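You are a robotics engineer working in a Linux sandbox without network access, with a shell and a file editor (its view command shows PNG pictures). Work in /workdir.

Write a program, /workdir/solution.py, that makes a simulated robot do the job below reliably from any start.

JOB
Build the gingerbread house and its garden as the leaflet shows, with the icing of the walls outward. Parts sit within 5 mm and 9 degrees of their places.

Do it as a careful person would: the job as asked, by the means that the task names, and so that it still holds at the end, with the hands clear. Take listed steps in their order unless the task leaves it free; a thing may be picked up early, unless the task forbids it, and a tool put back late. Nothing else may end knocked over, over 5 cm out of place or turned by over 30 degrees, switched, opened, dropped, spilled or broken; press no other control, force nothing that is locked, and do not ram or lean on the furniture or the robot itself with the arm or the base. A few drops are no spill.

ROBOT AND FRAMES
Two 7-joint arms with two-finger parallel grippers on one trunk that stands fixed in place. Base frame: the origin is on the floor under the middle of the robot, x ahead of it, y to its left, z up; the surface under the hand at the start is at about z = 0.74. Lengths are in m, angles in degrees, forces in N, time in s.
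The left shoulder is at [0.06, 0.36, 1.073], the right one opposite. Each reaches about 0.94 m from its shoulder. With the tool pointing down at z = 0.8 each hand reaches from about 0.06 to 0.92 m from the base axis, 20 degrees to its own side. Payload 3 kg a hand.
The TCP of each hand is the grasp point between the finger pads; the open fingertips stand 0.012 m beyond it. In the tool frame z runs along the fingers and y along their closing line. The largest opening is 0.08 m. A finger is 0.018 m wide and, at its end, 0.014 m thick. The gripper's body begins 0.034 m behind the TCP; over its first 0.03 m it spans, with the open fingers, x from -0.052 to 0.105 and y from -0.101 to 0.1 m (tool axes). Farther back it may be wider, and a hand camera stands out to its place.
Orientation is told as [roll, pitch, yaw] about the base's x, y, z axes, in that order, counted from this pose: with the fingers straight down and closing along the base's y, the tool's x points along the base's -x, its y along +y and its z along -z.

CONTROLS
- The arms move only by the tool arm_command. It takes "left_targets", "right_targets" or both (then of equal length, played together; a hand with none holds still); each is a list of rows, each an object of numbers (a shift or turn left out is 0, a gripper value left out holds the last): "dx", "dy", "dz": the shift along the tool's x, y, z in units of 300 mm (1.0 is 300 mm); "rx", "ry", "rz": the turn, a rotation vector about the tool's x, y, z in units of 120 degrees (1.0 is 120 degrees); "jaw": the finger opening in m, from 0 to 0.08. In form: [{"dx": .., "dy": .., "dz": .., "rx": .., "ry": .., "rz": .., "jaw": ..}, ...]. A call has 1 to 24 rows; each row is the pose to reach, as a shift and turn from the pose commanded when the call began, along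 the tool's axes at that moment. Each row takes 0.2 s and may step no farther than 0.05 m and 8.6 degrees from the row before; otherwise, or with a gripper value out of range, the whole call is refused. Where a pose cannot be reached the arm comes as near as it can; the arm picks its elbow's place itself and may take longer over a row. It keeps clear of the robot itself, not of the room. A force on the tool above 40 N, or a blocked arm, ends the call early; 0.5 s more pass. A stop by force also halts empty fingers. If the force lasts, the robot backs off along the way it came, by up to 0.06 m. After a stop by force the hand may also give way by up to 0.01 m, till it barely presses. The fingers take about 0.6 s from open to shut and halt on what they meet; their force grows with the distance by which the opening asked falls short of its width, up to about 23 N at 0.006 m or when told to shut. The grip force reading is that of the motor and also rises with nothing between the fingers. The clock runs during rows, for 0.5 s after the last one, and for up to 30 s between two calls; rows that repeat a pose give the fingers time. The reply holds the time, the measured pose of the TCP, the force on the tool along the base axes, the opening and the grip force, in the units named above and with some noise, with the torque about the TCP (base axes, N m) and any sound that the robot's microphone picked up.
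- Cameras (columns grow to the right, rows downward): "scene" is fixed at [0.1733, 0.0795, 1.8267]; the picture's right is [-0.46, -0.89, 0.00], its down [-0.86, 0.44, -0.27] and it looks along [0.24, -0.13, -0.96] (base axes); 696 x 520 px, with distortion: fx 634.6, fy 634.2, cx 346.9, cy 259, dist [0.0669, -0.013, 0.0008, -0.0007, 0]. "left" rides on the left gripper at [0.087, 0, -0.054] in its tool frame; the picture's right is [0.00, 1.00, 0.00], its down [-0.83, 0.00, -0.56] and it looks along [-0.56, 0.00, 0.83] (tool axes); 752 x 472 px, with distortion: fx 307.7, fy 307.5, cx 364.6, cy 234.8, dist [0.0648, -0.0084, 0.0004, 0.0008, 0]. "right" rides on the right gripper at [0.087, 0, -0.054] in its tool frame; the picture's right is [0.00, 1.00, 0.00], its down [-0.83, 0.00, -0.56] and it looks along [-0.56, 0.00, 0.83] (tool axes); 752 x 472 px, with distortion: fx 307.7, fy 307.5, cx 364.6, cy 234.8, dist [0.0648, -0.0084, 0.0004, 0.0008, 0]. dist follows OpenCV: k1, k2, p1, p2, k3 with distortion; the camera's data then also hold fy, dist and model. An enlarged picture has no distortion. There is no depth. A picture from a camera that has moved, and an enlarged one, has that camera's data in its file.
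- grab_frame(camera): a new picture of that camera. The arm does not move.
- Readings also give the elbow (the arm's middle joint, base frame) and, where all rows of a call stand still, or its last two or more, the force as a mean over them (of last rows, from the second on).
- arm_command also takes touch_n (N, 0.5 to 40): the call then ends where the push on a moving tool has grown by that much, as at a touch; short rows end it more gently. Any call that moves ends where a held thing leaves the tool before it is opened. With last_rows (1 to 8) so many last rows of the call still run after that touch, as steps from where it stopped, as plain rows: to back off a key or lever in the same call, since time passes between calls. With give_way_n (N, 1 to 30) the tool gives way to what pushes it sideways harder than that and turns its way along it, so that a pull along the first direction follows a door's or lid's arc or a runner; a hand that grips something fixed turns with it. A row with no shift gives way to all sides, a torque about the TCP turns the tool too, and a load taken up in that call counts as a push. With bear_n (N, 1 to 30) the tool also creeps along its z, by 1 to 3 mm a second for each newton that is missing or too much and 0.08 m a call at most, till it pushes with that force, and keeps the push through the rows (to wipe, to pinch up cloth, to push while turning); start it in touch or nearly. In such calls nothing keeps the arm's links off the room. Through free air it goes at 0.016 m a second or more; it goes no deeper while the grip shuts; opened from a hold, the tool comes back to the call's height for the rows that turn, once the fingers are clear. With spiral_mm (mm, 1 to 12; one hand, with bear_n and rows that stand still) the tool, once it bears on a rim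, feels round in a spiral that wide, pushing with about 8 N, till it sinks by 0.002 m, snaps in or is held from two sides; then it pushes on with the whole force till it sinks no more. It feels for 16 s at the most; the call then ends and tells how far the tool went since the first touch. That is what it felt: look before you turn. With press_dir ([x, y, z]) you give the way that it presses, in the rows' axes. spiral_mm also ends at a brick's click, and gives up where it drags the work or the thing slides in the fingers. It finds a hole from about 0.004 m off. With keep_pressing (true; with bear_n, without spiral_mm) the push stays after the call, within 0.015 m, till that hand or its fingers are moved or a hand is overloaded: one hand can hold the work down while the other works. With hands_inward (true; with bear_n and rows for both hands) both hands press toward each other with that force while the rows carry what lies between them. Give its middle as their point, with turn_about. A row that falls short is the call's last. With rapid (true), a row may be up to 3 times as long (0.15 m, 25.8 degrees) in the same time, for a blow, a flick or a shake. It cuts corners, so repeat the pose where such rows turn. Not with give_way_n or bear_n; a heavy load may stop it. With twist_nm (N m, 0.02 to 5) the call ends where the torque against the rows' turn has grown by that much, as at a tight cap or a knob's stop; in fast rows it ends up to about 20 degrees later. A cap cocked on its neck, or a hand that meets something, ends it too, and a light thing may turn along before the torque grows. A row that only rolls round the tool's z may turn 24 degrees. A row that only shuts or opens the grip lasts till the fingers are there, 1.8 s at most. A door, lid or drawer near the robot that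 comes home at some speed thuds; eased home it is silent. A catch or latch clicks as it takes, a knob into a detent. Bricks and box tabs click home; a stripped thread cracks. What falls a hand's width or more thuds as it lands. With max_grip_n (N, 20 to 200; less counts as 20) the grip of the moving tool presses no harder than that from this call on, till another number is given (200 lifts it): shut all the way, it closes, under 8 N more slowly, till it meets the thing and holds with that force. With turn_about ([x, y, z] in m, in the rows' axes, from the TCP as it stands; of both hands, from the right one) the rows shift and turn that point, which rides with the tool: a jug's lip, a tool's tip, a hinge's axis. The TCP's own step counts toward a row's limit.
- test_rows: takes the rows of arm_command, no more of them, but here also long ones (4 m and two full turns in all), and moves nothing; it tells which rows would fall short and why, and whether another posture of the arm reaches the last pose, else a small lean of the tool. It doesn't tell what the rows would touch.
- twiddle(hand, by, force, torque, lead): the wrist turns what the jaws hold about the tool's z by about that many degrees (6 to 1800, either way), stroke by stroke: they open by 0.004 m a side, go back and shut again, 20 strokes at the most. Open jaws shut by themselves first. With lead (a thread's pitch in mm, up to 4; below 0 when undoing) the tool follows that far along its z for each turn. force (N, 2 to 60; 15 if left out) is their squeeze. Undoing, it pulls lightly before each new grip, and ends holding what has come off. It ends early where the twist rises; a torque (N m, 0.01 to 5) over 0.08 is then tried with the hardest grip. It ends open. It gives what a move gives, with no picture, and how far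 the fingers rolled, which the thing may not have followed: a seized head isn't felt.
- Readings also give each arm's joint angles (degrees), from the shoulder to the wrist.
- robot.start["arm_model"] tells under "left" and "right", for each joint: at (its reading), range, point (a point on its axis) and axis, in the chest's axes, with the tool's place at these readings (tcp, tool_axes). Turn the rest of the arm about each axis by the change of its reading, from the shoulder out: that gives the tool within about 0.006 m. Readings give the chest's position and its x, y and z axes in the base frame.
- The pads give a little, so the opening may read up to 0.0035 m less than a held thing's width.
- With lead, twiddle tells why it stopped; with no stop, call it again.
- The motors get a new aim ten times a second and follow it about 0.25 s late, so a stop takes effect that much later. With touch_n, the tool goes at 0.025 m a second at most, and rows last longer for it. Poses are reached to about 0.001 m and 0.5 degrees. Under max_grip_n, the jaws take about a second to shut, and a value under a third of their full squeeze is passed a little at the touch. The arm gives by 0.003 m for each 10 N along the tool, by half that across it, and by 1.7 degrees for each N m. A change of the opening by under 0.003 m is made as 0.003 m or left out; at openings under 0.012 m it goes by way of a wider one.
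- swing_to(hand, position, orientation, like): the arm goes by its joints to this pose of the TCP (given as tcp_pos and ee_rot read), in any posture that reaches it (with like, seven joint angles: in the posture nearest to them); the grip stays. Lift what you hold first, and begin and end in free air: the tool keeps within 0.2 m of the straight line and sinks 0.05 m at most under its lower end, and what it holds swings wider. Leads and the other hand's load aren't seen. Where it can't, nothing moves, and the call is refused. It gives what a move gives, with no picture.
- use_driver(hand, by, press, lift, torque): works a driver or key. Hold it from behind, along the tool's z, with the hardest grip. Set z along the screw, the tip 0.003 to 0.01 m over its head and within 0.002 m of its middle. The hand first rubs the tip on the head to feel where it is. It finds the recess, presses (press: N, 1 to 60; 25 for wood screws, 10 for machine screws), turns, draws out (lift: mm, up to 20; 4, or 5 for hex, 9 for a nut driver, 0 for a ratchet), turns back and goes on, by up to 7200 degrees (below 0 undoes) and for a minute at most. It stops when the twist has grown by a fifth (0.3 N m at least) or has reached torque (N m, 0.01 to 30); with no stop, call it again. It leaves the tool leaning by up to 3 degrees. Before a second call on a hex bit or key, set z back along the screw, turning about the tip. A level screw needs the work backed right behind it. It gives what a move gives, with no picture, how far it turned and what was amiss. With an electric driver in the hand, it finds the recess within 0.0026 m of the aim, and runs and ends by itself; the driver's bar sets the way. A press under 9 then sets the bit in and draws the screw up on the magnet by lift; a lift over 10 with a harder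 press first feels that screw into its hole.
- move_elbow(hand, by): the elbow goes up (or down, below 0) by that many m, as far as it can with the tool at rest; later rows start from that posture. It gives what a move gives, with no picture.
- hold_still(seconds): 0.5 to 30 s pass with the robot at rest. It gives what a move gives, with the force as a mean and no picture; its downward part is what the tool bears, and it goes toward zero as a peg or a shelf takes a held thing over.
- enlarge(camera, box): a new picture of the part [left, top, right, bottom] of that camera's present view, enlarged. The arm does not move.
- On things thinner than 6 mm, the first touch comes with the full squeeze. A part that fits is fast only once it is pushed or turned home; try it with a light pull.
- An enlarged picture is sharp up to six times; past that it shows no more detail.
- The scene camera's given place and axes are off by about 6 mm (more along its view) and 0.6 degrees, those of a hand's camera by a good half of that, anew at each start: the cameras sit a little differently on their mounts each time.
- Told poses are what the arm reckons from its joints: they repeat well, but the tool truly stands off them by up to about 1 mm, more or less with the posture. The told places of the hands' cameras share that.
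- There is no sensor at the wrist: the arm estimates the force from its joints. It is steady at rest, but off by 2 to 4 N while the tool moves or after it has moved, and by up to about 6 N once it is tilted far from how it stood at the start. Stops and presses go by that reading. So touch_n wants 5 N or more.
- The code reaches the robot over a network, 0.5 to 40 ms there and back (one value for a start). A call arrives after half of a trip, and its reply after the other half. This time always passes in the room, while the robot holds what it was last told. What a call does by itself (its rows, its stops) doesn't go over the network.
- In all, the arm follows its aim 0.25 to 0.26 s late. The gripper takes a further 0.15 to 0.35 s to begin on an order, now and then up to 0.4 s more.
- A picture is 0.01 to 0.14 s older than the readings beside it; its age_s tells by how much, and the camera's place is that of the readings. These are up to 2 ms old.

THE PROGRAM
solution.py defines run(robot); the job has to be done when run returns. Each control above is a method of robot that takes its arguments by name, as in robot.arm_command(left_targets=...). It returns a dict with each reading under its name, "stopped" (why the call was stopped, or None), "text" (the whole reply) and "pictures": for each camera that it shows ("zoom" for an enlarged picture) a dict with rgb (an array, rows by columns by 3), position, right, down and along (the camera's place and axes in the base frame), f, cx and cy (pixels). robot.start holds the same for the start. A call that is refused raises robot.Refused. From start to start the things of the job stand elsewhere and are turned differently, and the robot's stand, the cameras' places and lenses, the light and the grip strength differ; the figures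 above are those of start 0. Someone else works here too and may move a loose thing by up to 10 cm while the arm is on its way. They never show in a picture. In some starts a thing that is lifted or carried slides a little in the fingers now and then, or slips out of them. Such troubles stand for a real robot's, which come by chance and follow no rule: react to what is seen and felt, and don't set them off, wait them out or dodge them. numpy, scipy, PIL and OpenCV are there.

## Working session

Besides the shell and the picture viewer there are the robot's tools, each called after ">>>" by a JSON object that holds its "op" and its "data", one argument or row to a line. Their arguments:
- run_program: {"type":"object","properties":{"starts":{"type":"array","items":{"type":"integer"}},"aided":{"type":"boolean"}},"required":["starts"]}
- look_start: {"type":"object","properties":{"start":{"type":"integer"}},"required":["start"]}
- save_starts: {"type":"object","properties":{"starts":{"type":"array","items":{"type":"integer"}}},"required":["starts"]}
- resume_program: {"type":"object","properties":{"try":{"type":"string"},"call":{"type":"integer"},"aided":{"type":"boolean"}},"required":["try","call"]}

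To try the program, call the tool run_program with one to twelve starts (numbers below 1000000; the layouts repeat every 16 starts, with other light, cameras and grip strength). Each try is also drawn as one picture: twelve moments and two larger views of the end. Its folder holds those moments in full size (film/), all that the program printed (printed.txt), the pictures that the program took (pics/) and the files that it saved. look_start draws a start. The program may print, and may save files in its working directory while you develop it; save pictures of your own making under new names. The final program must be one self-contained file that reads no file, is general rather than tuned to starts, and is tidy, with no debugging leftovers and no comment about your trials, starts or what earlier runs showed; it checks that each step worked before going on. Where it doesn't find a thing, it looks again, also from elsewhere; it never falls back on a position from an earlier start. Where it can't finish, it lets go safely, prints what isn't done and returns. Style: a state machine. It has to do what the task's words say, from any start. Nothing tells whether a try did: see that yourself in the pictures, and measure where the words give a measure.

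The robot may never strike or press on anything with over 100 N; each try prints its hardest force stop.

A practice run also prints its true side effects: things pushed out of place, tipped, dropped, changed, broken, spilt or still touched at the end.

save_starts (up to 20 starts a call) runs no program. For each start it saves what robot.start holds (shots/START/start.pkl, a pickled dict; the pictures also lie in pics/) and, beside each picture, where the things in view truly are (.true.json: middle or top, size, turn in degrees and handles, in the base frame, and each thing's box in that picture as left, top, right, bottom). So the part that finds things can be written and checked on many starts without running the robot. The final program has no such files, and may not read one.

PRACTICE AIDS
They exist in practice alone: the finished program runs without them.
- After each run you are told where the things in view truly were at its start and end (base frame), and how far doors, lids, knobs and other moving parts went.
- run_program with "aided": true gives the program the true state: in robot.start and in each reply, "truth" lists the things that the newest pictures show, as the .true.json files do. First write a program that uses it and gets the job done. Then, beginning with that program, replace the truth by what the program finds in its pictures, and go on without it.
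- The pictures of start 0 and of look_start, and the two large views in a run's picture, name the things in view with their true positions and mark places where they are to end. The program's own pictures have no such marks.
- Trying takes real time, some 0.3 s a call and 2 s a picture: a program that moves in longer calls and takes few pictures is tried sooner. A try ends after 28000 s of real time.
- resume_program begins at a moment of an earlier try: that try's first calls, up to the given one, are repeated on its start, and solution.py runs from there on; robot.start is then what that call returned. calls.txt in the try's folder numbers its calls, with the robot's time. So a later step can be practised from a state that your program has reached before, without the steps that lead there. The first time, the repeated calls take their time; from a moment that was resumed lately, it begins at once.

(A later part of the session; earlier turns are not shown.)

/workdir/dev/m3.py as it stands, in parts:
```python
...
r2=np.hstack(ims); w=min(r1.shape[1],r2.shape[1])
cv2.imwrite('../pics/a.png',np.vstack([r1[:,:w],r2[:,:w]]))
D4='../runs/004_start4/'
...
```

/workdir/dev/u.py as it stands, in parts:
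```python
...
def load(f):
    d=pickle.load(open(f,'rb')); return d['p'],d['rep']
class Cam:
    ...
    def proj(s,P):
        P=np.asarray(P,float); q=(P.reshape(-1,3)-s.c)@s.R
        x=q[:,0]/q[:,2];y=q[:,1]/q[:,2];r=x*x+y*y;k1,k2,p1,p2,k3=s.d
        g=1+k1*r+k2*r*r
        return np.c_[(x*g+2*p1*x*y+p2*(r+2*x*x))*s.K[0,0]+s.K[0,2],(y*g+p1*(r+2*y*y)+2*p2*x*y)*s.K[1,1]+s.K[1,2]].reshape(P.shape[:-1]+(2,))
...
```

```bash
cd /workdir; ls runs/009_start21 runs/009_start21/pics; cat > dev/ex1.py <<'E'
import pickle,cv2,sys,numpy as np
ims=[]
for s in [21,22,23,24,26,27,28,30]:
    L=pickle.load(open(f'/workdir/runs/009_start{s}/log.pkl','rb'))
    ims+= [e['p']['rgb'] for e in L if e['tag']=='over']
    print(s,[e['tag'][0]+e['h'][0] for e in L])
ims=[cv2.resize(i,None,fx=.62,fy=.62,interpolation=cv2.INTER_AREA) for i in ims]
M=np.vstack([np.hstack(ims[i:i+4]) for i in range(0,16,4)])
cv2.imwrite('/workdir/pics/a.png',M[...,::-1])
E
python dev/ex1.py
```

```text
runs/009_start21:
calls.txt
film
film.png
log.pkl
pics
printed.txt
solution.py

runs/009_start21/pics:
000_left.json
000_left.png
000_right.json
000_right.png
000_scene.json
000_scene.png
003_left.json
003_left.png
004_right.json
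004_right.png
008_left.json
008_left.png
010_left.json
010_left.png
013_left.json
013_left.png
015_left.json
015_left.png
018_left.json
018_left.png
020_left.json
020_left.png
022_left.json
022_left.png
026_right.json
026_right.png
029_right.json
029_right.png
031_right.json
031_right.png
034_right.json
034_right.png
036_right.json
036_right.png
038_right.json
038_right.png
041_right.json
041_right.png
043_right.json
043_right.png
21 ['ol', 'or', 'cl', 'cl', 'cl', 'cl', 'cl', 'rl', 'rl', 'cr', 'cr', 'cr', 'cr', 'cr', 'br', 'br', 'br']
22 ['ol', 'or', 'cl', 'cl', 'cl', 'cl', 'cl', 'rl', 'rl', 'cr', 'cr', 'cr', 'cr', 'cr', 'br', 'br', 'br']
23 ['ol', 'or', 'cl', 'cl', 'cl', 'cl', 'cl', 'rl', 'rl', 'cr', 'cr', 'cr', 'cr', 'cr', 'br', 'br', 'br']
24 ['ol', 'or', 'cl', 'cl', 'cl', 'cl', 'cl', 'rl', 'rl', 'cr', 'cr', 'cr', 'cr', 'cr', 'br', 'br', 'br']
26 ['ol', 'or', 'cl', 'cl', 'cl', 'cl', 'cl', 'rl', 'rl', 'cr', 'cr', 'cr', 'cr', 'cr', 'br', 'br', 'br']
27 ['ol', 'or', 'cl', 'cl', 'cl', 'cl', 'cl', 'rl', 'rl', 'cr', 'cr', 'cr', 'cr', 'cr', 'br', 'br', 'br']
28 ['ol', 'or', 'cl', 'cl', 'cl', 'cl', 'rl', 'rl', 'cr', 'cr', 'cr', 'cr', 'cr', 'br', 'br', 'br']
30 ['ol', 'or', 'cl', 'cl', 'cl', 'cl', 'cl', 'rl', 'rl', 'cr', 'cr', 'cr', 'cr', 'cr', 'br', 'br', 'br']
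```

View /workdir/pics/a.png

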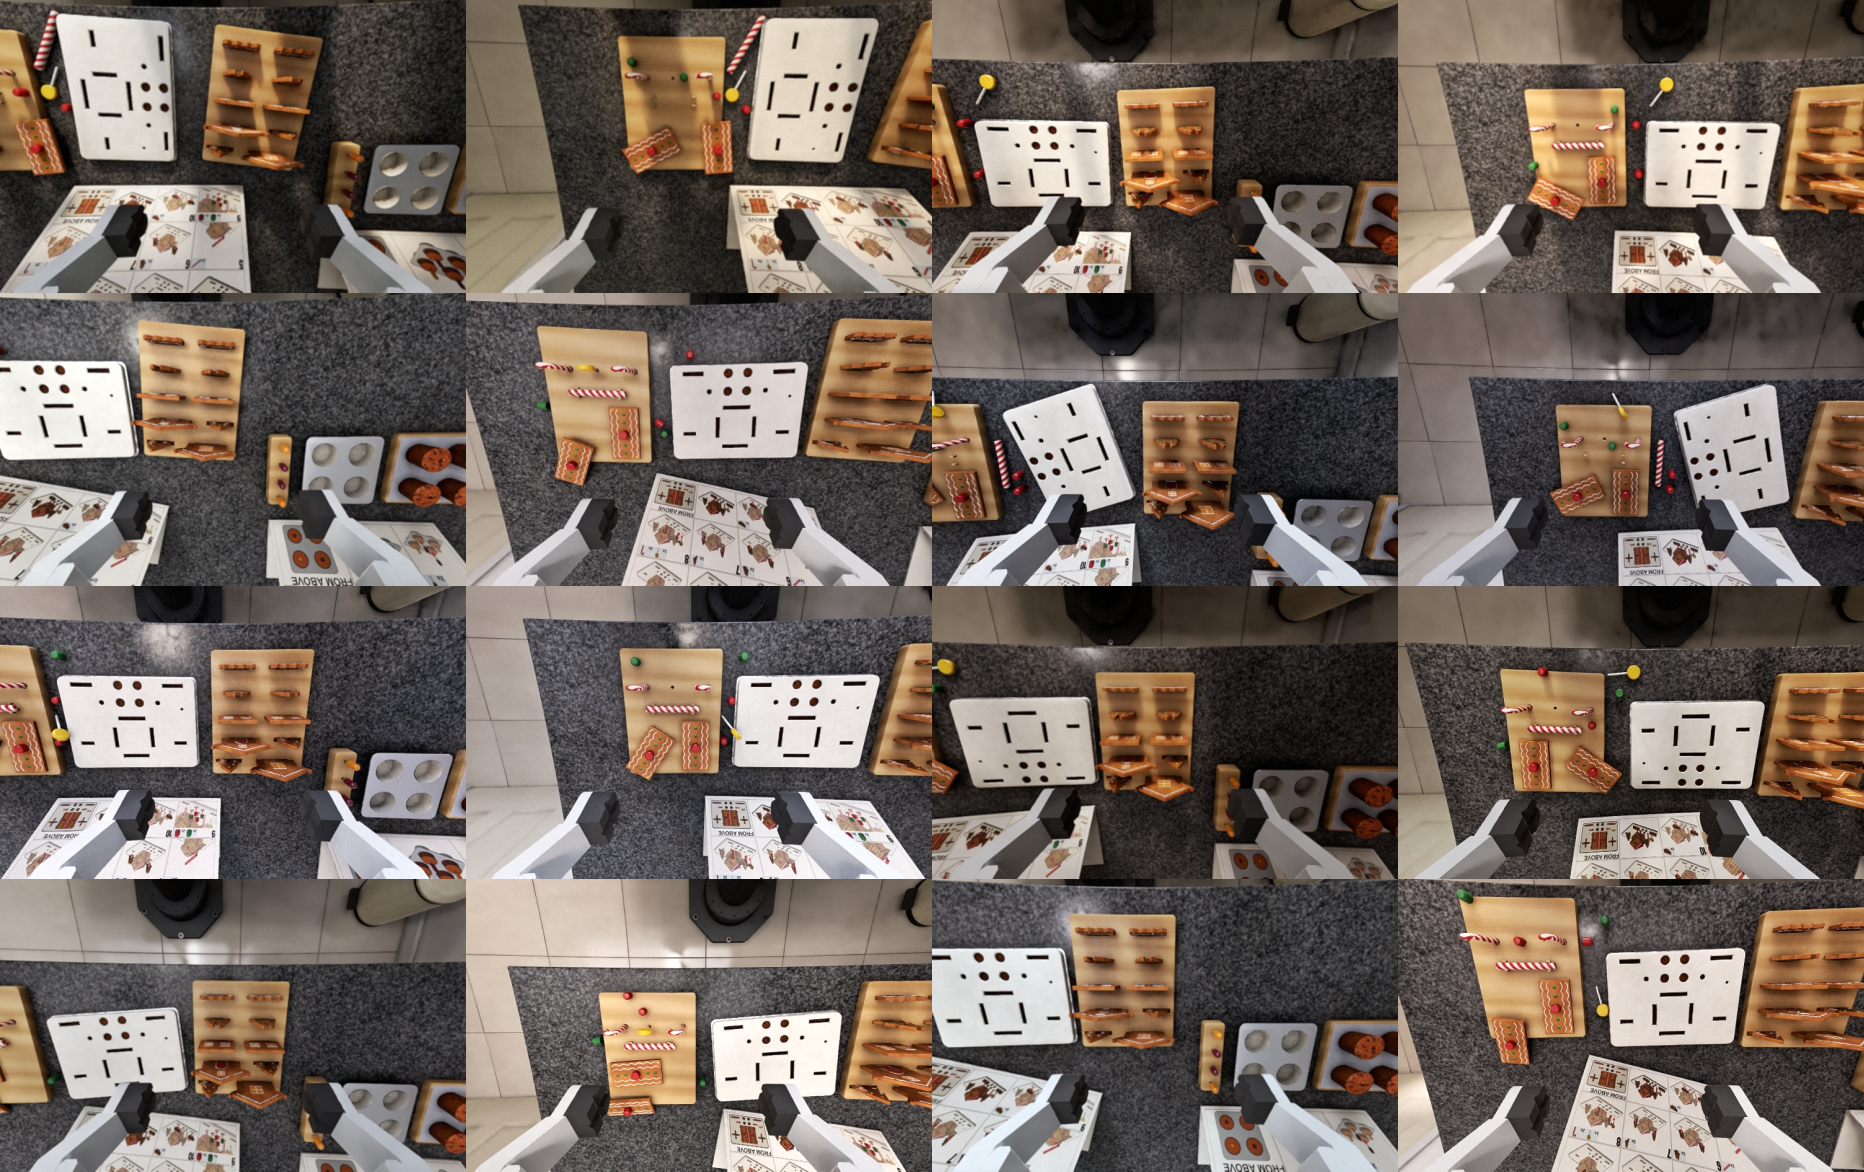

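```bash
cd /workdir; cat > dev/ex1.py <<'E'
import pickle,cv2,sys,numpy as np
ims=[]
for s in [21,24,26,28]:
    L=pickle.load(open(f'/workdir/runs/009_start{s}/log.pkl','rb'))
    ims+= [e['p']['rgb'] for e in L if e['tag']=='board']
ims=[cv2.resize(i,None,fx=.85,fy=.85,interpolation=cv2.INTER_AREA) for i in ims]
M=np.vstack([np.hstack(ims[i:i+3]) for i in range(0,12,3)])
cv2.imwrite('/workdir/pics/a.png',M[...,::-1])
ims=[]
for s in [21,27]:
    L=pickle.load(open(f'/workdir/runs/009_start{s}/log.pkl','rb'))
    ims+= [e['p']['rgb'] for e in L if e['tag'] in('cal','rack') and e['h']=='left'][1:]
ims=[cv2.resize(i,None,fx=.85,fy=.85,interpolation=cv2.INTER_AREA) for i in ims]
M=np.vstack([np.hstack(ims[i:i+3]) for i in range(0,12,3)])
cv2.imwrite('/workdir/pics/b.png',M[...,::-1])
E
python dev/ex1.py; python - <<'E'
import pickle
L=pickle.load(open('/workdir/runs/009_start21/log.pkl','rb'))
for t in L[-2]['truth']: print(t)
print(L[0]['rep'].keys()); print({k:v for k,v in L[0]['p'].items() if k!='rgb'})
d=pickle.load(open('/workdir/shots/0/start.pkl','rb'))
print(d.keys()); print(d['arm_model']['left'])
E
```

```text
{'name': 'iced house base', 'centre': [0.42, 0.025, 0.75], 'size': [0.3, 0.22, 0.02], 'yaw': 178.0, 'tilt': 0, 'foot_top_z': [0.74, 0.76]}
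{'name': 'back gable', 'centre': [0.552, 0.348, 0.798], 'size': [0.134, 0.008, 0.107], 'yaw': -97.0, 'tilt': 0, 'foot_top_z': [0.745, 0.852]}
{'name': 'front gable', 'centre': [0.487, 0.272, 0.798], 'size': [0.134, 0.008, 0.107], 'yaw': -97.0, 'tilt': 0, 'foot_top_z': [0.745, 0.852]}
{'name': 'side wall', 'centre': [0.445, 0.373, 0.781], 'size': [0.082, 0.008, 0.073], 'yaw': -97.0, 'tilt': 0, 'foot_top_z': [0.745, 0.818]}
{'name': 'side wall', 'centre': [0.431, 0.268, 0.781], 'size': [0.082, 0.008, 0.073], 'yaw': -97.0, 'tilt': 0, 'foot_top_z': [0.745, 0.818]}
{'name': 'lower tree half', 'centre': [0.39, 0.38, 0.783], 'size': [0.062, 0.008, 0.077], 'yaw': -97.0, 'tilt': 0, 'foot_top_z': [0.745, 0.822]}
{'name': 'gingerbread fence', 'centre': [0.336, 0.388, 0.767], 'size': [0.076, 0.008, 0.045], 'yaw': -97.0, 'tilt': 0, 'foot_top_z': [0.745, 0.79]}
{'name': 'lower tree half', 'centre': [0.376, 0.275, 0.783], 'size': [0.062, 0.008, 0.077], 'yaw': -97.0, 'tilt': 0, 'foot_top_z': [0.745, 0.822]}
{'name': 'gingerbread fence', 'centre': [0.322, 0.282, 0.767], 'size': [0.076, 0.008, 0.045], 'yaw': -97.0, 'tilt': 0, 'foot_top_z': [0.745, 0.79]}
{'name': 'upper tree half', 'centre': [0.538, 0.237, 0.782], 'size': [0.062, 0.008, 0.076], 'yaw': -97.0, 'tilt': 0, 'foot_top_z': [0.744, 0.82]}
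{'name': 'roof panel', 'centre': [0.535, -0.164, 0.769], 'size': [0.066, 0.124, 0.022], 'yaw': -85.0, 'tilt': 0, 'foot_top_z': [0.758, 0.78]}
{'name': 'candy cane', 'centre': [0.379, -0.199, 0.782], 'size': [0.034, 0.01, 0.077], 'yaw': -90.0, 'tilt': 3, 'foot_top_z': [0.743, 0.821]}
{'name': 'upper tree half', 'centre': [0.501, 0.383, 0.782], 'size': [0.062, 0.008, 0.076], 'yaw': -97.0, 'tilt': 0, 'foot_top_z': [0.744, 0.82]}
{'name': 'roof panel', 'centre': [0.54, -0.317, 0.769], 'size': [0.066, 0.124, 0.022], 'yaw': 28.0, 'tilt': 0, 'foot_top_z': [0.758, 0.78]}
{'name': 'candy cane', 'centre': [0.379, -0.335, 0.782], 'size': [0.034, 0.01, 0.077], 'yaw': -90.0, 'tilt': 3, 'foot_top_z': [0.743, 0.821]}
{'name': 'sugar stick', 'centre': [0.316, -0.112, 0.747], 'size': [0.12, 0.014, 0.014], 'yaw': -31.0, 'tilt': 12, 'foot_top_z': [0.739, 0.755]}
dict_keys(['stopped', 'text', 'clock', 'left_tcp_pos', 'left_ee_rot', 'left_wrist_force', 'left_wrist_torque', 'left_grip_width', 'left_gripper_force', 'left_joint angles', 'left_elbow', 'right_tcp_pos', 'right_ee_rot', 'right_wrist_force', 'right_wrist_torque', 'right_grip_width', 'right_gripper_force', 'right_joint angles', 'right_elbow', 'chest position', 'chest axes', 'truth'])
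{'position': array([0.4167, 0.249 , 1.1997]), 'right': array([0.0013, 1.    , 0.0029]), 'down': array([ 0.9686, -0.002 ,  0.2484]), 'along': array([ 0.2484,  0.0025, -0.9686]), 'f': 307.7, 'cx': 364.6, 'cy': 234.8, 'fy': 307.5, 'dist': array([ 0.0648, -0.0084,  0.0004,  0.0008,  0.    ]), 'model': 'radial', 'age_s': 0.03}
dict_keys(['stopped', 'text', 'clock', 'left_tcp_pos', 'left_ee_rot', 'left_wrist_force', 'left_wrist_torque', 'left_grip_width', 'left_gripper_force', 'left_joint angles', 'left_elbow', 'right_tcp_pos', 'right_ee_rot', 'right_wrist_force', 'right_wrist_torque', 'right_grip_width', 'right_gripper_force', 'right_joint angles', 'right_elbow', 'chest position', 'chest axes', 'pictures', 'arm_model'])
{'at': [-1.32, -10.55, 4.56, 128.89, 0.94, 61.63, 2.73], 'range': [[-164.0, 164.0], [-99.0, 99.0], [-164.0, 164.0], [6.0, 174.0], [-164.0, 164.0], [-33.0, 179.0], [-209.0, 119.0]], 'point': [[0.06, 0.36, 0.0], [0.06, 0.36, 0.0], [0.0022, 0.3587, 0.3107], [0.0831, 0.354, 0.3257], [0.4597, 0.3348, 0.2158], [0.4597, 0.3348, 0.2158], [0.5476, 0.3306, 0.1088]], 'axis': [[0.0, 0.0, -1.0], [-0.0231, 0.9997, 0.0], [0.183, 0.0042, -0.9831], [0.0552, 0.9984, 0.0146], [-0.8789, 0.0416, 0.4752], [0.0474, 0.9989, 0.0002], [-0.0001, -0.0002, 1.0]], 'slides': [False, False, False, False, False, False, False], 'tcp': [0.5477, 0.3306, 0.0088], 'tool_axes': [[-1.0, -0.0002, -0.0001], [-0.0002, 1.0, 0.0002], [0.0001, 0.0002, -1.0]]}
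```

View /workdir/pics/a.png

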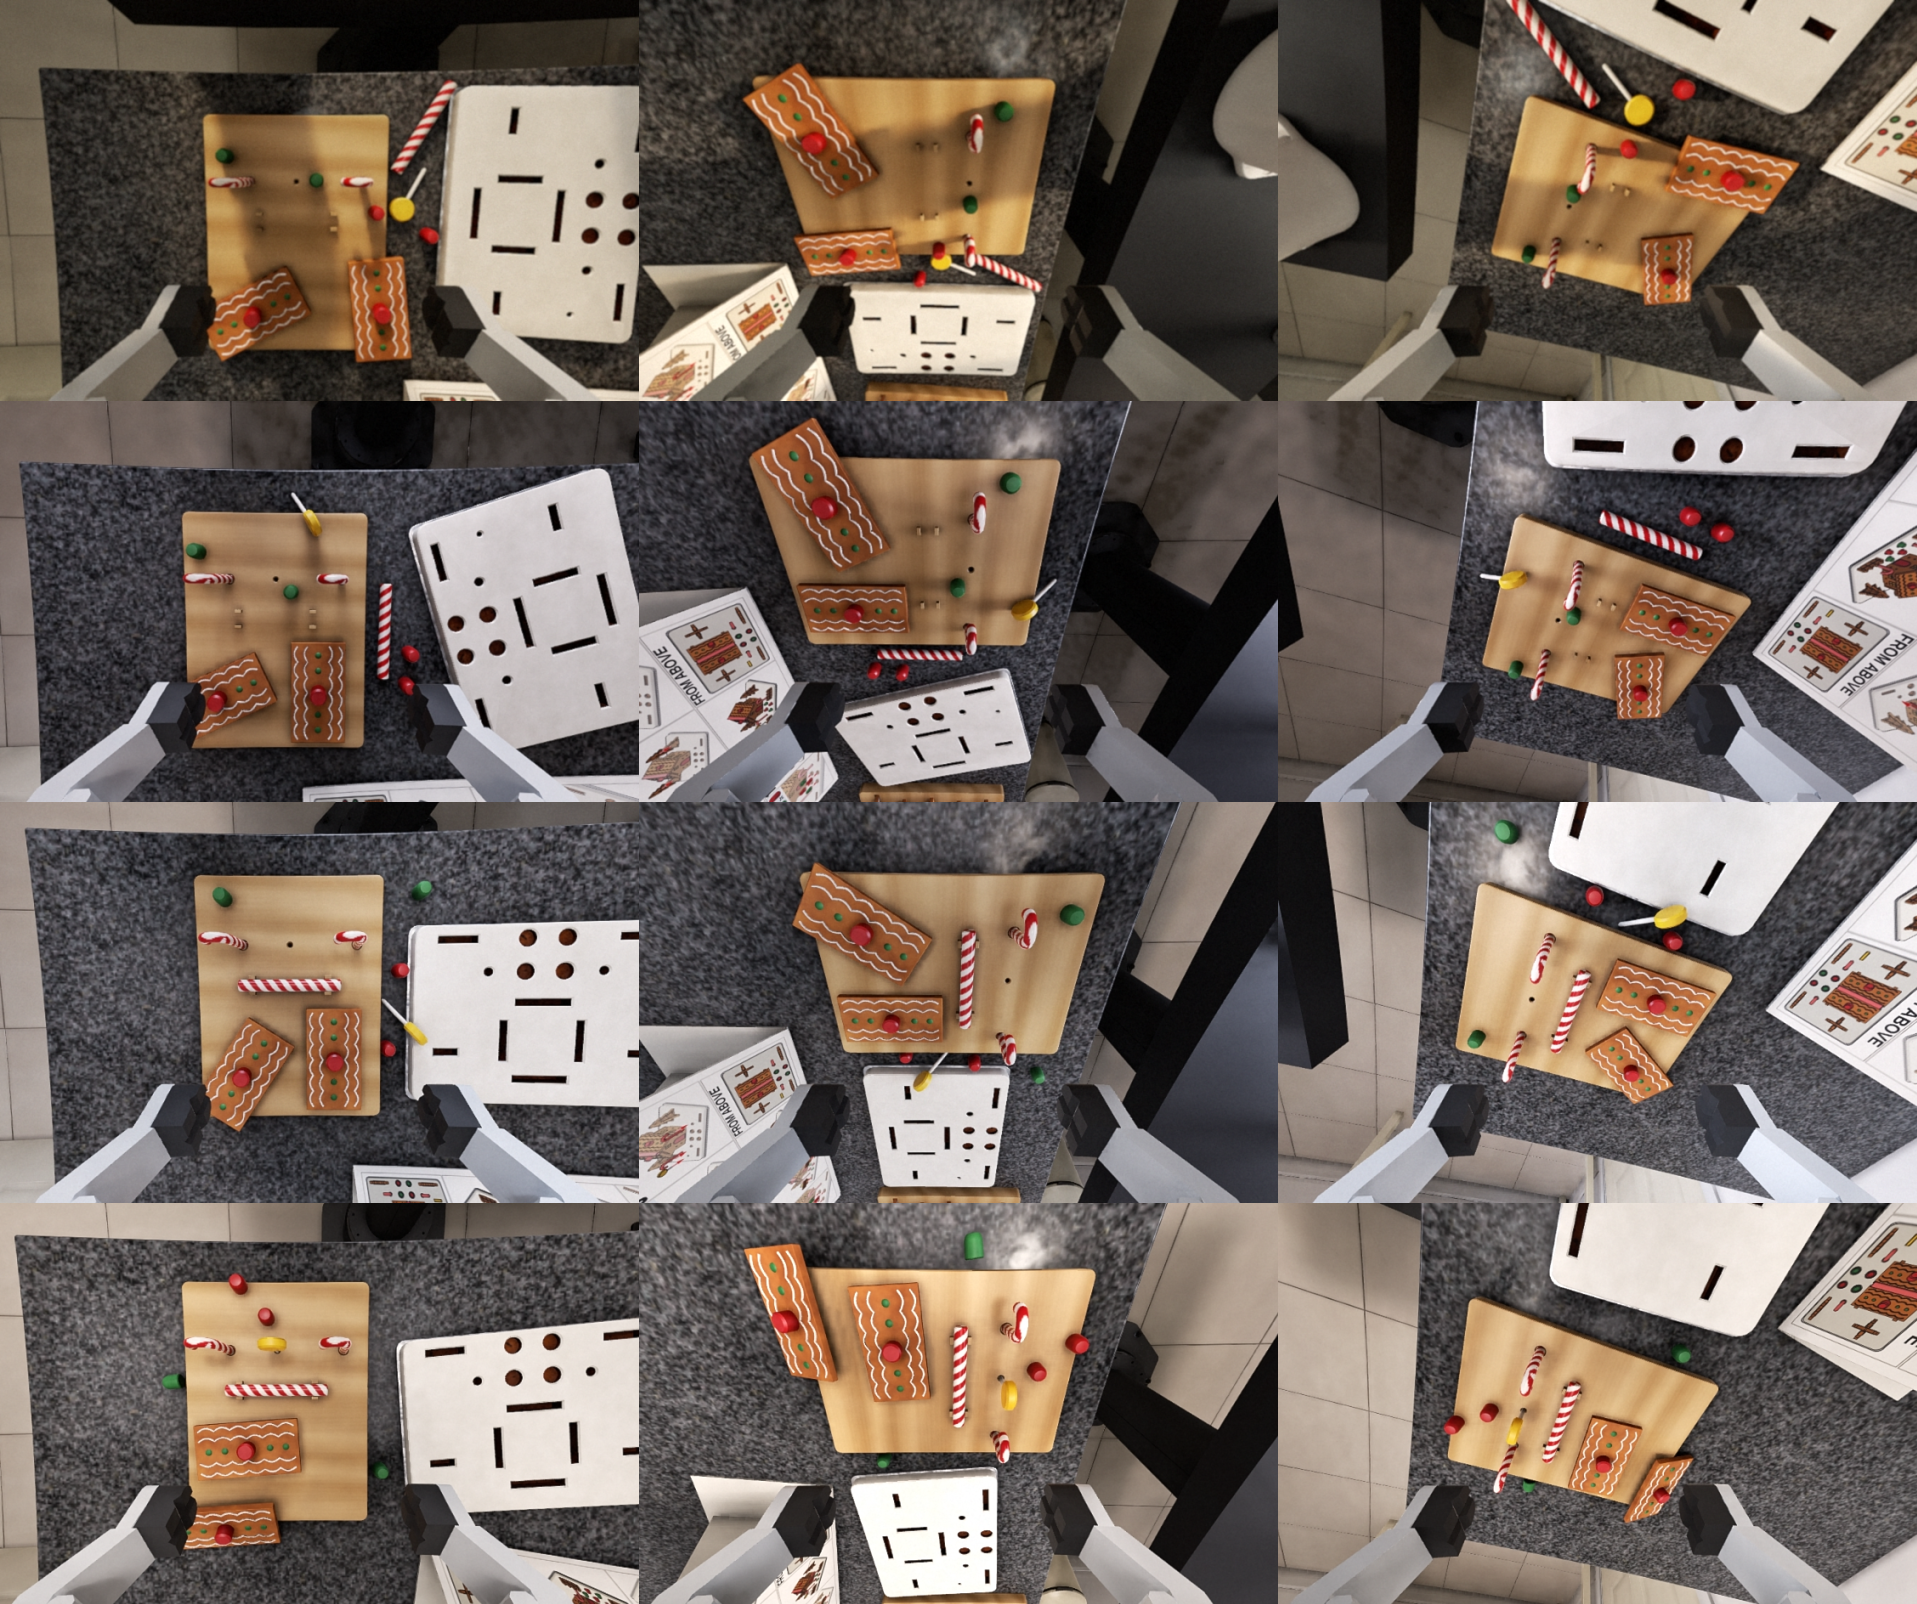

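View /workdir/pics/b.png

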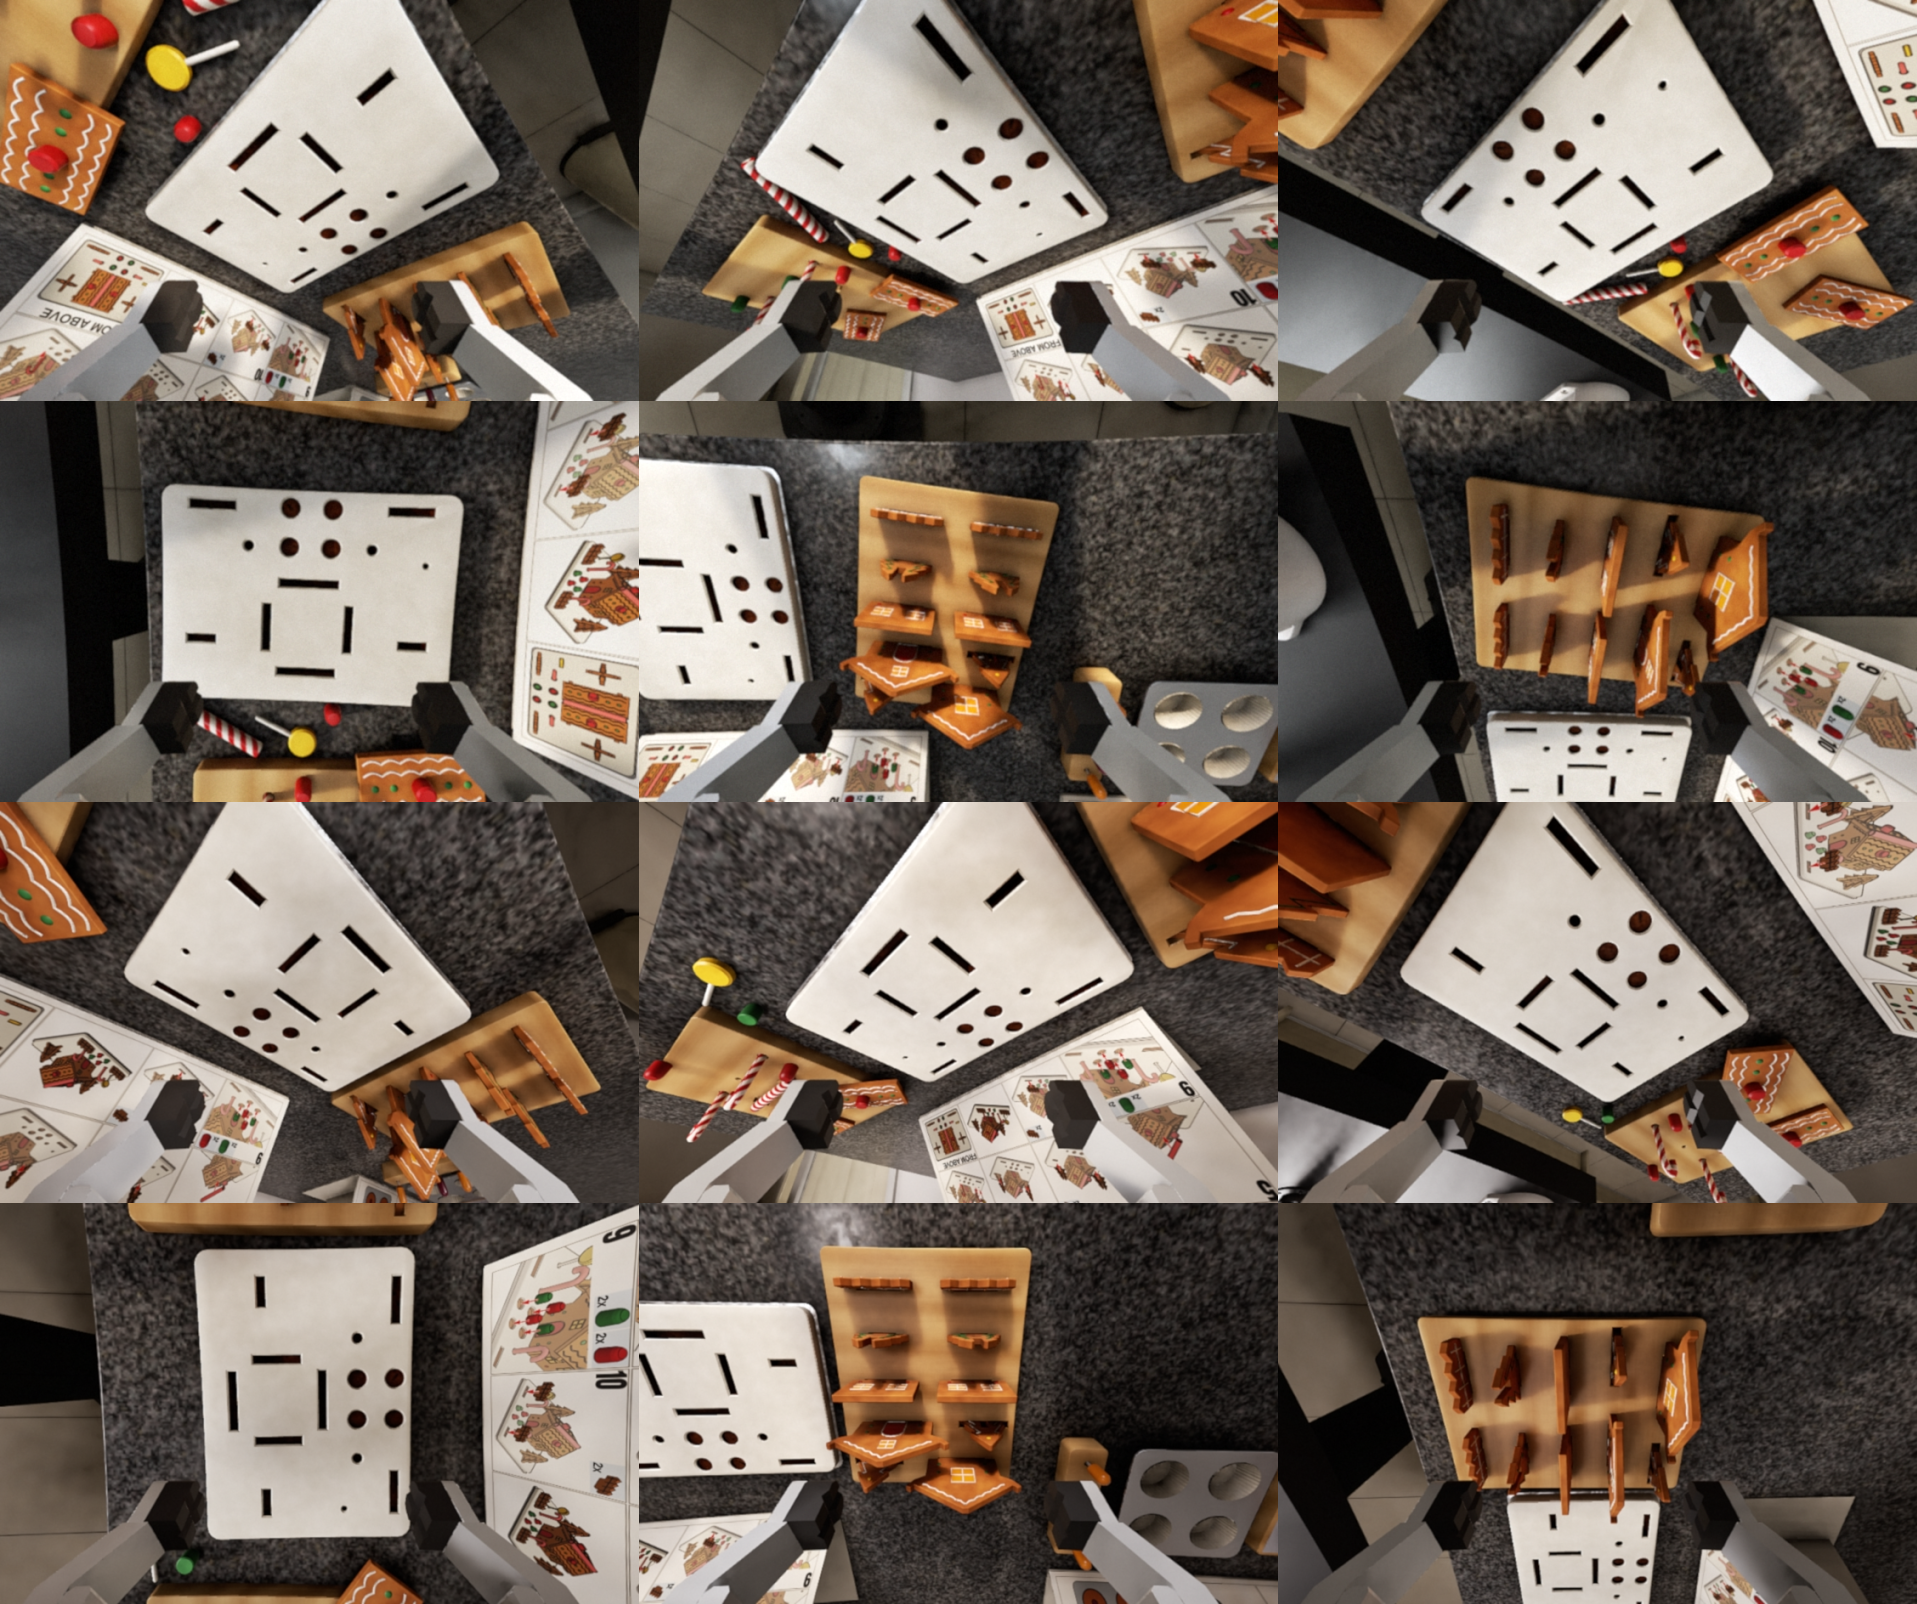

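```bash
mkdir -p /workdir/dev/src; cd /workdir/dev; cat > src/10_geometry.py <<'E'
"""Builds the gingerbread house and its garden.

The job is a state machine (class Job): survey the table, then for each part of the leaflet
find it, plan a grip, pick it, carry it, seat it and verify it.  Things are found by fitting
their shapes to the pictures of the hand cameras, which are calibrated on the holes of the base.

Lengths are in mm and angles in degrees; a pose is a 4x4 matrix in the robot's base frame.
"""
import itertools
from collections import namedtuple

import cv2
import numpy as np
from scipy import ndimage
from scipy.optimize import least_squares
from scipy.spatial import ConvexHull
from scipy.spatial.transform import Rotation


# ------------------------------------------------------------------------------------- geometry

def frame(place=(0, 0, 0), rx=0.0, ry=0.0, rz=0.0):
    """The pose at a place, turned about x, y and z in that order."""
    pose = np.eye(4)
    pose[:3, :3] = Rotation.from_euler("xyz", [rx, ry, rz], degrees=True).as_matrix()
    pose[:3, 3] = place
    return pose


def twist(vector):
    """The pose (or poses) of a shift and a rotation vector."""
    vector = np.asarray(vector, float)
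    pose = np.zeros(vector.shape[:-1] + (4, 4))
    pose[..., :3, :3] = Rotation.from_rotvec(vector[..., 3:], degrees=True).as_matrix()
    pose[..., :3, 3] = vector[..., :3]
    pose[..., 3, 3] = 1
    return pose


def offset(origin, pose):
    """The shift and the rotation vector that lead from origin to pose, in the axes of origin."""
    step = inverse(origin) @ pose
    return np.r_[step[:3, 3], Rotation.from_matrix(step[:3, :3]).as_rotvec(degrees=True)]


def inverse(pose):
    return np.linalg.inv(pose)


def moved(pose, points):
    """The points, given in the frame of a pose (or of several), in the frame outside it."""
    points = np.asarray(points, float)
    if pose.ndim == 2:
        return points @ pose[:3, :3].T + pose[:3, 3]
    return points @ pose[:, :3, :3].transpose(0, 2, 1) + pose[:, None, :3, 3]


def shifted(pose, shift):
    pose = pose.copy()
    pose[..., :3, 3] += shift
    return pose


def raised(pose, height):
    return shifted(pose, (0, 0, height))


def norm(vectors):
    return np.linalg.norm(vectors, axis=-1)


def unit(vectors):
    return vectors / (norm(vectors)[..., None] + 1e-12)


def angle(a, b):
    return np.degrees(np.arccos(np.clip((unit(np.asarray(a, float)) * unit(np.asarray(b, float))).sum(-1), -1, 1)))


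def heading(vector):
    return np.degrees(np.arctan2(vector[1], vector[0]))


def ramp(value, zero, one):
    return np.clip((value - zero) / (one - zero), 0, 1)


UP = np.array([0.0, 0.0, 1.0])
DOWN = frame(ry=180)
HALF_TURN = frame(rz=180)
E
cat > src/20_shapes.py <<'E'


# --------------------------------------------------------------------------------------- shapes

GINGER, WOOD, RED, GREEN, YELLOW, WHITE, DARK = (1 << bit for bit in range(7))
STRIPED = RED | WHITE

Rim = namedtuple("Rim", "point tangent outward faces colour")


class Shape:
    """A solid made of convex pieces, each a cloud of corners with a colour, and of dark holes in its top."""

    def __init__(self, pieces, holes=(), spacing=2.5, rim_above=-np.inf):
        self.pieces = [np.asarray(corners, float) for corners, _ in pieces]
        self.colours = np.array([colour for _, colour in pieces])
        self.corners = np.vstack(self.pieces)
        self.centre = (self.corners.min(0) + self.corners.max(0)) / 2
        self.radius = norm(self.corners - self.centre).max()
        hulls = [ConvexHull(corners) for corners in self.pieces]
        self.planes = [np.unique(hull.equations.round(5), axis=0) for hull in hulls]
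        samples = [sample for hull, colour in zip(hulls, self.colours) for sample in self._edges(hull, colour, spacing)
                   if sample[0][2] > rim_above]
        self.skin = thinned(np.vstack([self.corners] + [sample[0] for sample in samples]), 3.0)
        samples += [sample for hole in holes for sample in self._hole(hole)]
        self.rim = Rim(*(np.array(column) for column in zip(*samples)))
        self.core, self.core_colour = self._core(hulls)

    @staticmethod
    def _edges(hull, colour, spacing):
        for face, (corners, neighbours) in enumerate(zip(hull.simplices, hull.neighbors)):
            for opposite, other in enumerate(neighbours):
                normals = hull.equations[[face, other], :3]
                if other > face and normals[0] @ normals[1] < 0.9999:
                    a, b = hull.points[np.delete(corners, opposite)]
                    for point in along(a, b, spacing):
                        yield point, unit(b - a), normals.sum(0), normals, colour

    @staticmethod
    def _hole(outline):
        for a, b in zip(outline, np.roll(outline, -1, 0)):
            outward = np.cross(unit(b - a), UP)
            for point in along(a, b, 3.0):
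                yield point, unit(b - a), outward, (UP - outward, -UP), DARK

    def _core(self, hulls):
        """Points spread through the solid, with their colours."""
        random = np.random.default_rng(0)
        share = np.array([hull.area for hull in hulls])
        points, colours = [], []
        for corners, planes, colour, count in zip(self.pieces, self.planes, self.colours, 120 * share / share.sum()):
            cloud = random.uniform(corners.min(0), corners.max(0), (2000, 3))
            cloud = cloud[(cloud @ planes[:, :3].T + planes[:, 3]).max(1) < -0.6][:int(count + 1)]
            points.append(cloud)
            colours += [colour] * len(cloud)
        return np.vstack(points), np.array(colours)


class Body:
    """A shape at a pose."""

    def __init__(self, shape, pose=None):
        self.shape, self.pose = shape, pose

    @property
    def centre(self):
        return moved(self.pose, self.shape.centre)


def along(a, b, spacing):
    count = max(1, int(round(norm(b - a) / spacing)))
    return a + (np.arange(count)[:, None] + 0.5) / count * (b - a)


def thinned(points, spacing):
    return points[np.unique(np.round(points / spacing), axis=0, return_index=True)[1]]


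def box(xs, ys, zs):
    return np.array(list(itertools.product(xs, ys, zs)), float)


def turned(profile, sides=20):
    """The corners of a solid of revolution about z, from (radius, height) pairs."""
    turns = np.arange(sides) * 2 * np.pi / sides
    return np.array([(r * np.cos(a), r * np.sin(a), z) for r, z in profile for a in turns])


def rod(a, b, radius):
    axis = unit(np.subtract(b, a))
    side = unit(np.cross(axis, (0.0, 1.0, 0.0)))
    ring = turned([(radius, 0)], 12) @ np.array([side, np.cross(axis, side), axis])
    return np.vstack([ring + a, ring + b])


def slab(half_x, half_y, radius, bottom, top=0.0):
    ring = turned([(radius, bottom), (radius, top)], 16) @ frame(rz=11.25)[:3, :3]
    return ring + np.sign(ring) * (half_x - radius, half_y - radius, 0)


def biscuit(middles, sides=(), tab=None):
    """A plate in the xz plane, from the right halves of its middle pieces and from its pieces on the right."""
    if tab:
        middles = middles + [[(tab, 0), (tab, -10), (tab - 1, -12), (tab - 3, -13)]]
    outlines = [[(sign * x, z) for x, z in half for sign in (1, -1)] for half in middles]
    outlines += [[(sign * x, z) for x, z in side] for side in sides for sign in (1, -1)]
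    return Shape([([(x, y, z) for x, z in outline for y in (-4, 4)], GINGER) for outline in outlines])


def slot(x, y, half_x, half_y):
    return np.array([(x + i * half_x, y + j * half_y, -1.3) for i, j in ((1, 1), (-1, 1), (-1, -1), (1, -1))])


def bore(x, y, radius):
    return turned([(radius, -1.3)], 16 if radius > 4 else 10) + (x, y, 0)


def cane():
    bend = [(12 - 12 * np.cos(a), 0, 46 + 12 * np.sin(a)) for a in np.linspace(0, np.pi, 7)]
    spine = np.array([(0, 0, -14)] + bend + [(24, 0, 39.5)], float)
    return Shape([(rod(a - unit(b - a) * (a[2] > 0), b, 4.9), STRIPED) for a, b in zip(spine, spine[1:])])


GABLE = biscuit([[(46, 0), (46, 63.3), (2.2, 94)]],
                [[(46, 38), (58.5, 45.5), (56, 56.3), (46, 63.3)],
                 [(58.5, 45.5), (66.5, 57.5), (61, 61.5), (56, 56.3)]], tab=30)
WALL = biscuit([[(41, 0), (41, 60)]], tab=24)
FENCE = biscuit([[(38, 0), (38, 24)]], [[(x - 9.5, 24), (x + 9.5, 24), (x, 32)] for x in (9.5, 28.5)], tab=22)
LOWER_TREE = biscuit([[(31, 0), (31, 2), (17, 22)], [(25.5, 22), (20, 31)]],
                     [[(4.6, 31), (20, 31), (12, 44), (4.6, 44)], [(4.6, 44), (19.5, 44), (7.3, 64), (4.6, 64)]], tab=14)
UPPER_TREE = biscuit([[(20, 31), (12, 44)], [(19.5, 44), (0.3, 76)]],
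                     [[(4.6, 0), (31, 0), (31, 2), (17, 22), (4.6, 22)], [(4.6, 22), (25.5, 22), (20, 31), (4.6, 31)]])
ROOF = Shape([(box((-33, 33), (-62, 62), (0, 7)), GINGER), (turned([(10, 7), (10, 19.5), (8, 22)]), RED)])
STICK = Shape([(turned([(7, -60), (7, 60)]), STRIPED)])
CANE = cane()
LOLLIPOP = Shape([(moved(frame(rx=90), turned([(13, -5), (15, -3), (15, 3), (13, 5)], 28)), YELLOW),
                  (turned([(2.3, -60), (2.3, -14)], 10), WHITE)])
GUMDROP_PROFILE = [(8.5, 0), (9, 1), (8.6, 14), (7.8, 17.5), (6.2, 20)]
RED_GUMDROP = Shape([(turned(GUMDROP_PROFILE), RED)])
GREEN_GUMDROP = Shape([(turned(GUMDROP_PROFILE), GREEN)])

BASE_HOLES = ([slot(0, y, 30.5, 4.5) for y in (-16, 76)] + [bore(-116, -38, 2.8)]
              + [hole for side in (-1, 1) for hole in (
                  slot(42 * side, 30, 4.5, 24.5), slot(108 * side, 44, 14.5, 4.5), slot(98 * side, -90, 22.5, 4.5),
                  bore(21 * side, -52, 9.6), bore(21 * side, -90, 9.6), bore(62 * side, -52, 5.2))])
BASE_HEIGHT, TRAY_HEIGHT = 20.0, 18.0
BASE = Shape([(slab(150, 110, 12, -BASE_HEIGHT), WHITE)], BASE_HOLES, spacing=8, rim_above=-0.1)
RACK = Shape([(slab(110, 145, 8, -TRAY_HEIGHT), WOOD)], spacing=6)
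BOARD = Shape([(slab(110, 145, 8, -TRAY_HEIGHT), WOOD)]
              + [(box((x - 4, x + 4), (y - 2.5, y + 2.5), (0, 8)), 0) for x in (-45, 45) for y in (-27.5, -8.5)],
              spacing=6)
LEAFLET = Shape([([(x, y, z) for x in (-215, 215) for y, z in ((0, 0), (120, 275), (150, 275), (260, 0))], WHITE)],
                spacing=50)
E
cat > build.py <<'E'
"""build.py [dev|final] [extra.py ...] -> /workdir/solution.py (dev appends debug.py); always writes dev/sol.py (for offline use)"""
import sys,glob,os
here=os.path.dirname(os.path.abspath(__file__))
text=''.join(open(f).read() for f in sorted(glob.glob(here+'/src/*.py')))
open(here+'/sol.py','w').write(text)
mode=sys.argv[1] if len(sys.argv)>1 else None
if mode=='dev': text+='\n\n'+open(here+'/debug.py').read()
for f in sys.argv[2:]: text+='\n\n'+open(f).read()
if mode: open(here+'/../solution.py','w').write(text)
E
python build.py; time python -c "
from sol import *
for n in 'GABLE WALL FENCE LOWER_TREE UPPER_TREE ROOF STICK CANE LOLLIPOP RED_GUMDROP BASE RACK BOARD LEAFLET'.split():
    s=globals()[n]; print(n,len(s.pieces),len(s.rim.point),len(s.skin),len(s.core),[len(p) for p in s.planes])
"
cat > ex2.py <<'E'
# colour statistics from truth-projected things
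import pickle,cv2,numpy as np
from u import Cam
out=[]
for s in [21,22,23,24,26,27,28,30]:
    L=pickle.load(open(f'/workdir/runs/009_start{s}/log.pkl','rb'))
    for h in ('left','right'):
        e=[e for e in L if e['tag']=='cal' and e['h']==h][1]
        b=[t for t in e['truth'] if 'base' in t['name']][0]
        c=Cam(e['p']); P=np.array(b['centre'])+np.c_[np.random.uniform(-.07,.07,(500,2)),np.full(500,.01)]
        uv=c.proj(P).round().astype(int); ok=(uv>=0).all(1)&(uv<(752,472)).all(1); v=e['p']['rgb'][uv[ok,1],uv[ok,0]]
        print(s,h,np.percentile(v,[25,50,90],axis=0).round().astype(int).tolist())
E
python ex2.py
```

```text
GABLE 6 632 382 123 [8, 10, 6, 6, 6, 6]
WALL 2 360 250 121 [6, 10]
FENCE 6 466 253 123 [6, 10, 5, 5, 5, 5]
LOWER_TREE 7 552 306 122 [8, 6, 10, 6, 6, 6, 6]
UPPER_TREE 6 480 279 122 [6, 6, 7, 7, 6, 6]
ROOF 2 496 392 121 [6, 42]
STICK 1 1000 500 121 [22]
CANE 8 732 330 123 [14, 14, 14, 14, 14, 14, 14, 14]
LOLLIPOP 2 424 216 121 [86, 12]
RED_GUMDROP 1 260 140 121 [82]
BASE 1 530 156 121 [18]
RACK 1 396 392 120 [18]
BOARD 5 444 472 124 [18, 6, 6, 6, 6]
LEAFLET 1 72 80 121 [6]
21 left [[215, 208, 195], [220, 213, 201], [225, 219, 208]]
21 right [[235, 220, 198], [244, 230, 208], [252, 238, 218]]
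22 left [[224, 212, 197], [231, 219, 204], [235, 224, 209]]
22 right [[253, 243, 229], [255, 250, 235], [255, 255, 241]]
23 left [[218, 216, 210], [225, 223, 217], [234, 231, 225]]
23 right [[203, 195, 192], [214, 206, 202], [221, 213, 210]]
24 left [[192, 191, 192], [196, 195, 197], [203, 201, 202]]
24 right [[207, 201, 202], [212, 205, 206], [217, 210, 212]]
26 left [[209, 206, 207], [214, 210, 212], [221, 217, 218]]
26 right [[233, 229, 229], [241, 236, 235], [245, 240, 239]]
27 left [[194, 182, 170], [199, 188, 175], [206, 196, 184]]
27 right [[222, 215, 204], [226, 219, 211], [231, 224, 216]]
28 left [[223, 221, 218], [228, 226, 224], [232, 230, 228]]
28 right [[247, 238, 231], [254, 249, 241], [255, 253, 245]]
30 left [[200, 201, 200], [204, 206, 206], [212, 215, 215]]
30 right [[214, 204, 196], [222, 212, 205], [228, 218, 211]]
real	0m1.093s
user	0m0.911s
sys	0m0.128s
```

```bash
cd /workdir/dev; cat > ex2.py <<'E'
import pickle,cv2,numpy as np
from u import Cam
from sol import *
try:
    import matplotlib; print('mpl')
except Exception as e: print(e)
S={k:[] for k in('all','wood','ginger','roof')}
for s in [21,22,23,24,26,27,28,30]:
    L=pickle.load(open(f'/workdir/runs/009_start{s}/log.pkl','rb'))
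    for h in ('left','right'):
        e=[e for e in L if e['tag']=='cal' and e['h']==h][1]
        b=[t for t in e['truth'] if 'base' in t['name']][0]
        c=Cam(e['p']); P=np.array(b['centre'])+np.c_[np.random.uniform(-.07,.07,(500,2)),np.full(500,.01)]
        uv=c.proj(P).round().astype(int); ok=(uv>=0).all(1)&(uv<(752,472)).all(1); v=e['p']['rgb'][uv[ok,1],uv[ok,0]]
        w=np.median(v,0); g=w.mean()/w
        for e in L:
            if e['h']==h and e['tag'] in('rack','board'):
                im=cv2.GaussianBlur(e['p']['rgb'].astype(np.float32),(0,0),0.8)*g
                S['all'].append(im[::2,::2].reshape(-1,3))
A=np.vstack(S['all']).astype(np.float32)
hsv=cv2.cvtColor(A[None]/255,cv2.COLOR_RGB2HSV)[0]
hue=(hsv[:,0]+30)%360-30
ims=[]
for lo,hi in((.1,.25),(.25,.45),(.45,.7),(.7,1.2)):
    m=(hsv[:,2]>lo)&(hsv[:,2]<=hi)
    H,_,_=np.histogram2d(hsv[m,1],hue[m],bins=(100,200),range=((0,1),(-30,170)))
    im=cv2.applyColorMap((np.log1p(H)/np.log1p(H.max())*255).astype(np.uint8)[::-1],cv2.COLORMAP_INFERNO); im=cv2.resize(im,None,fx=4,fy=4,interpolation=0)
    for h in range(-20,170,10): cv2.putText(im,str(h),((h+30)*4-6,396),0,.35,(0,255,0)); cv2.line(im,((h+30)*4,0),((h+30)*4,8),(0,255,0))
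    for sv in range(1,10): cv2.putText(im,'.%d'%sv,(0,400-sv*40+3),0,.35,(0,255,0))
    cv2.putText(im,f'V {lo}-{hi}',(600,30),0,.6,(255,255,255)); ims.append(im)
cv2.imwrite('../pics/a.png',np.vstack([np.hstack(ims[:2]),np.hstack(ims[2:])]))
E
python ex2.py
```

```text
No module named 'matplotlib'
```

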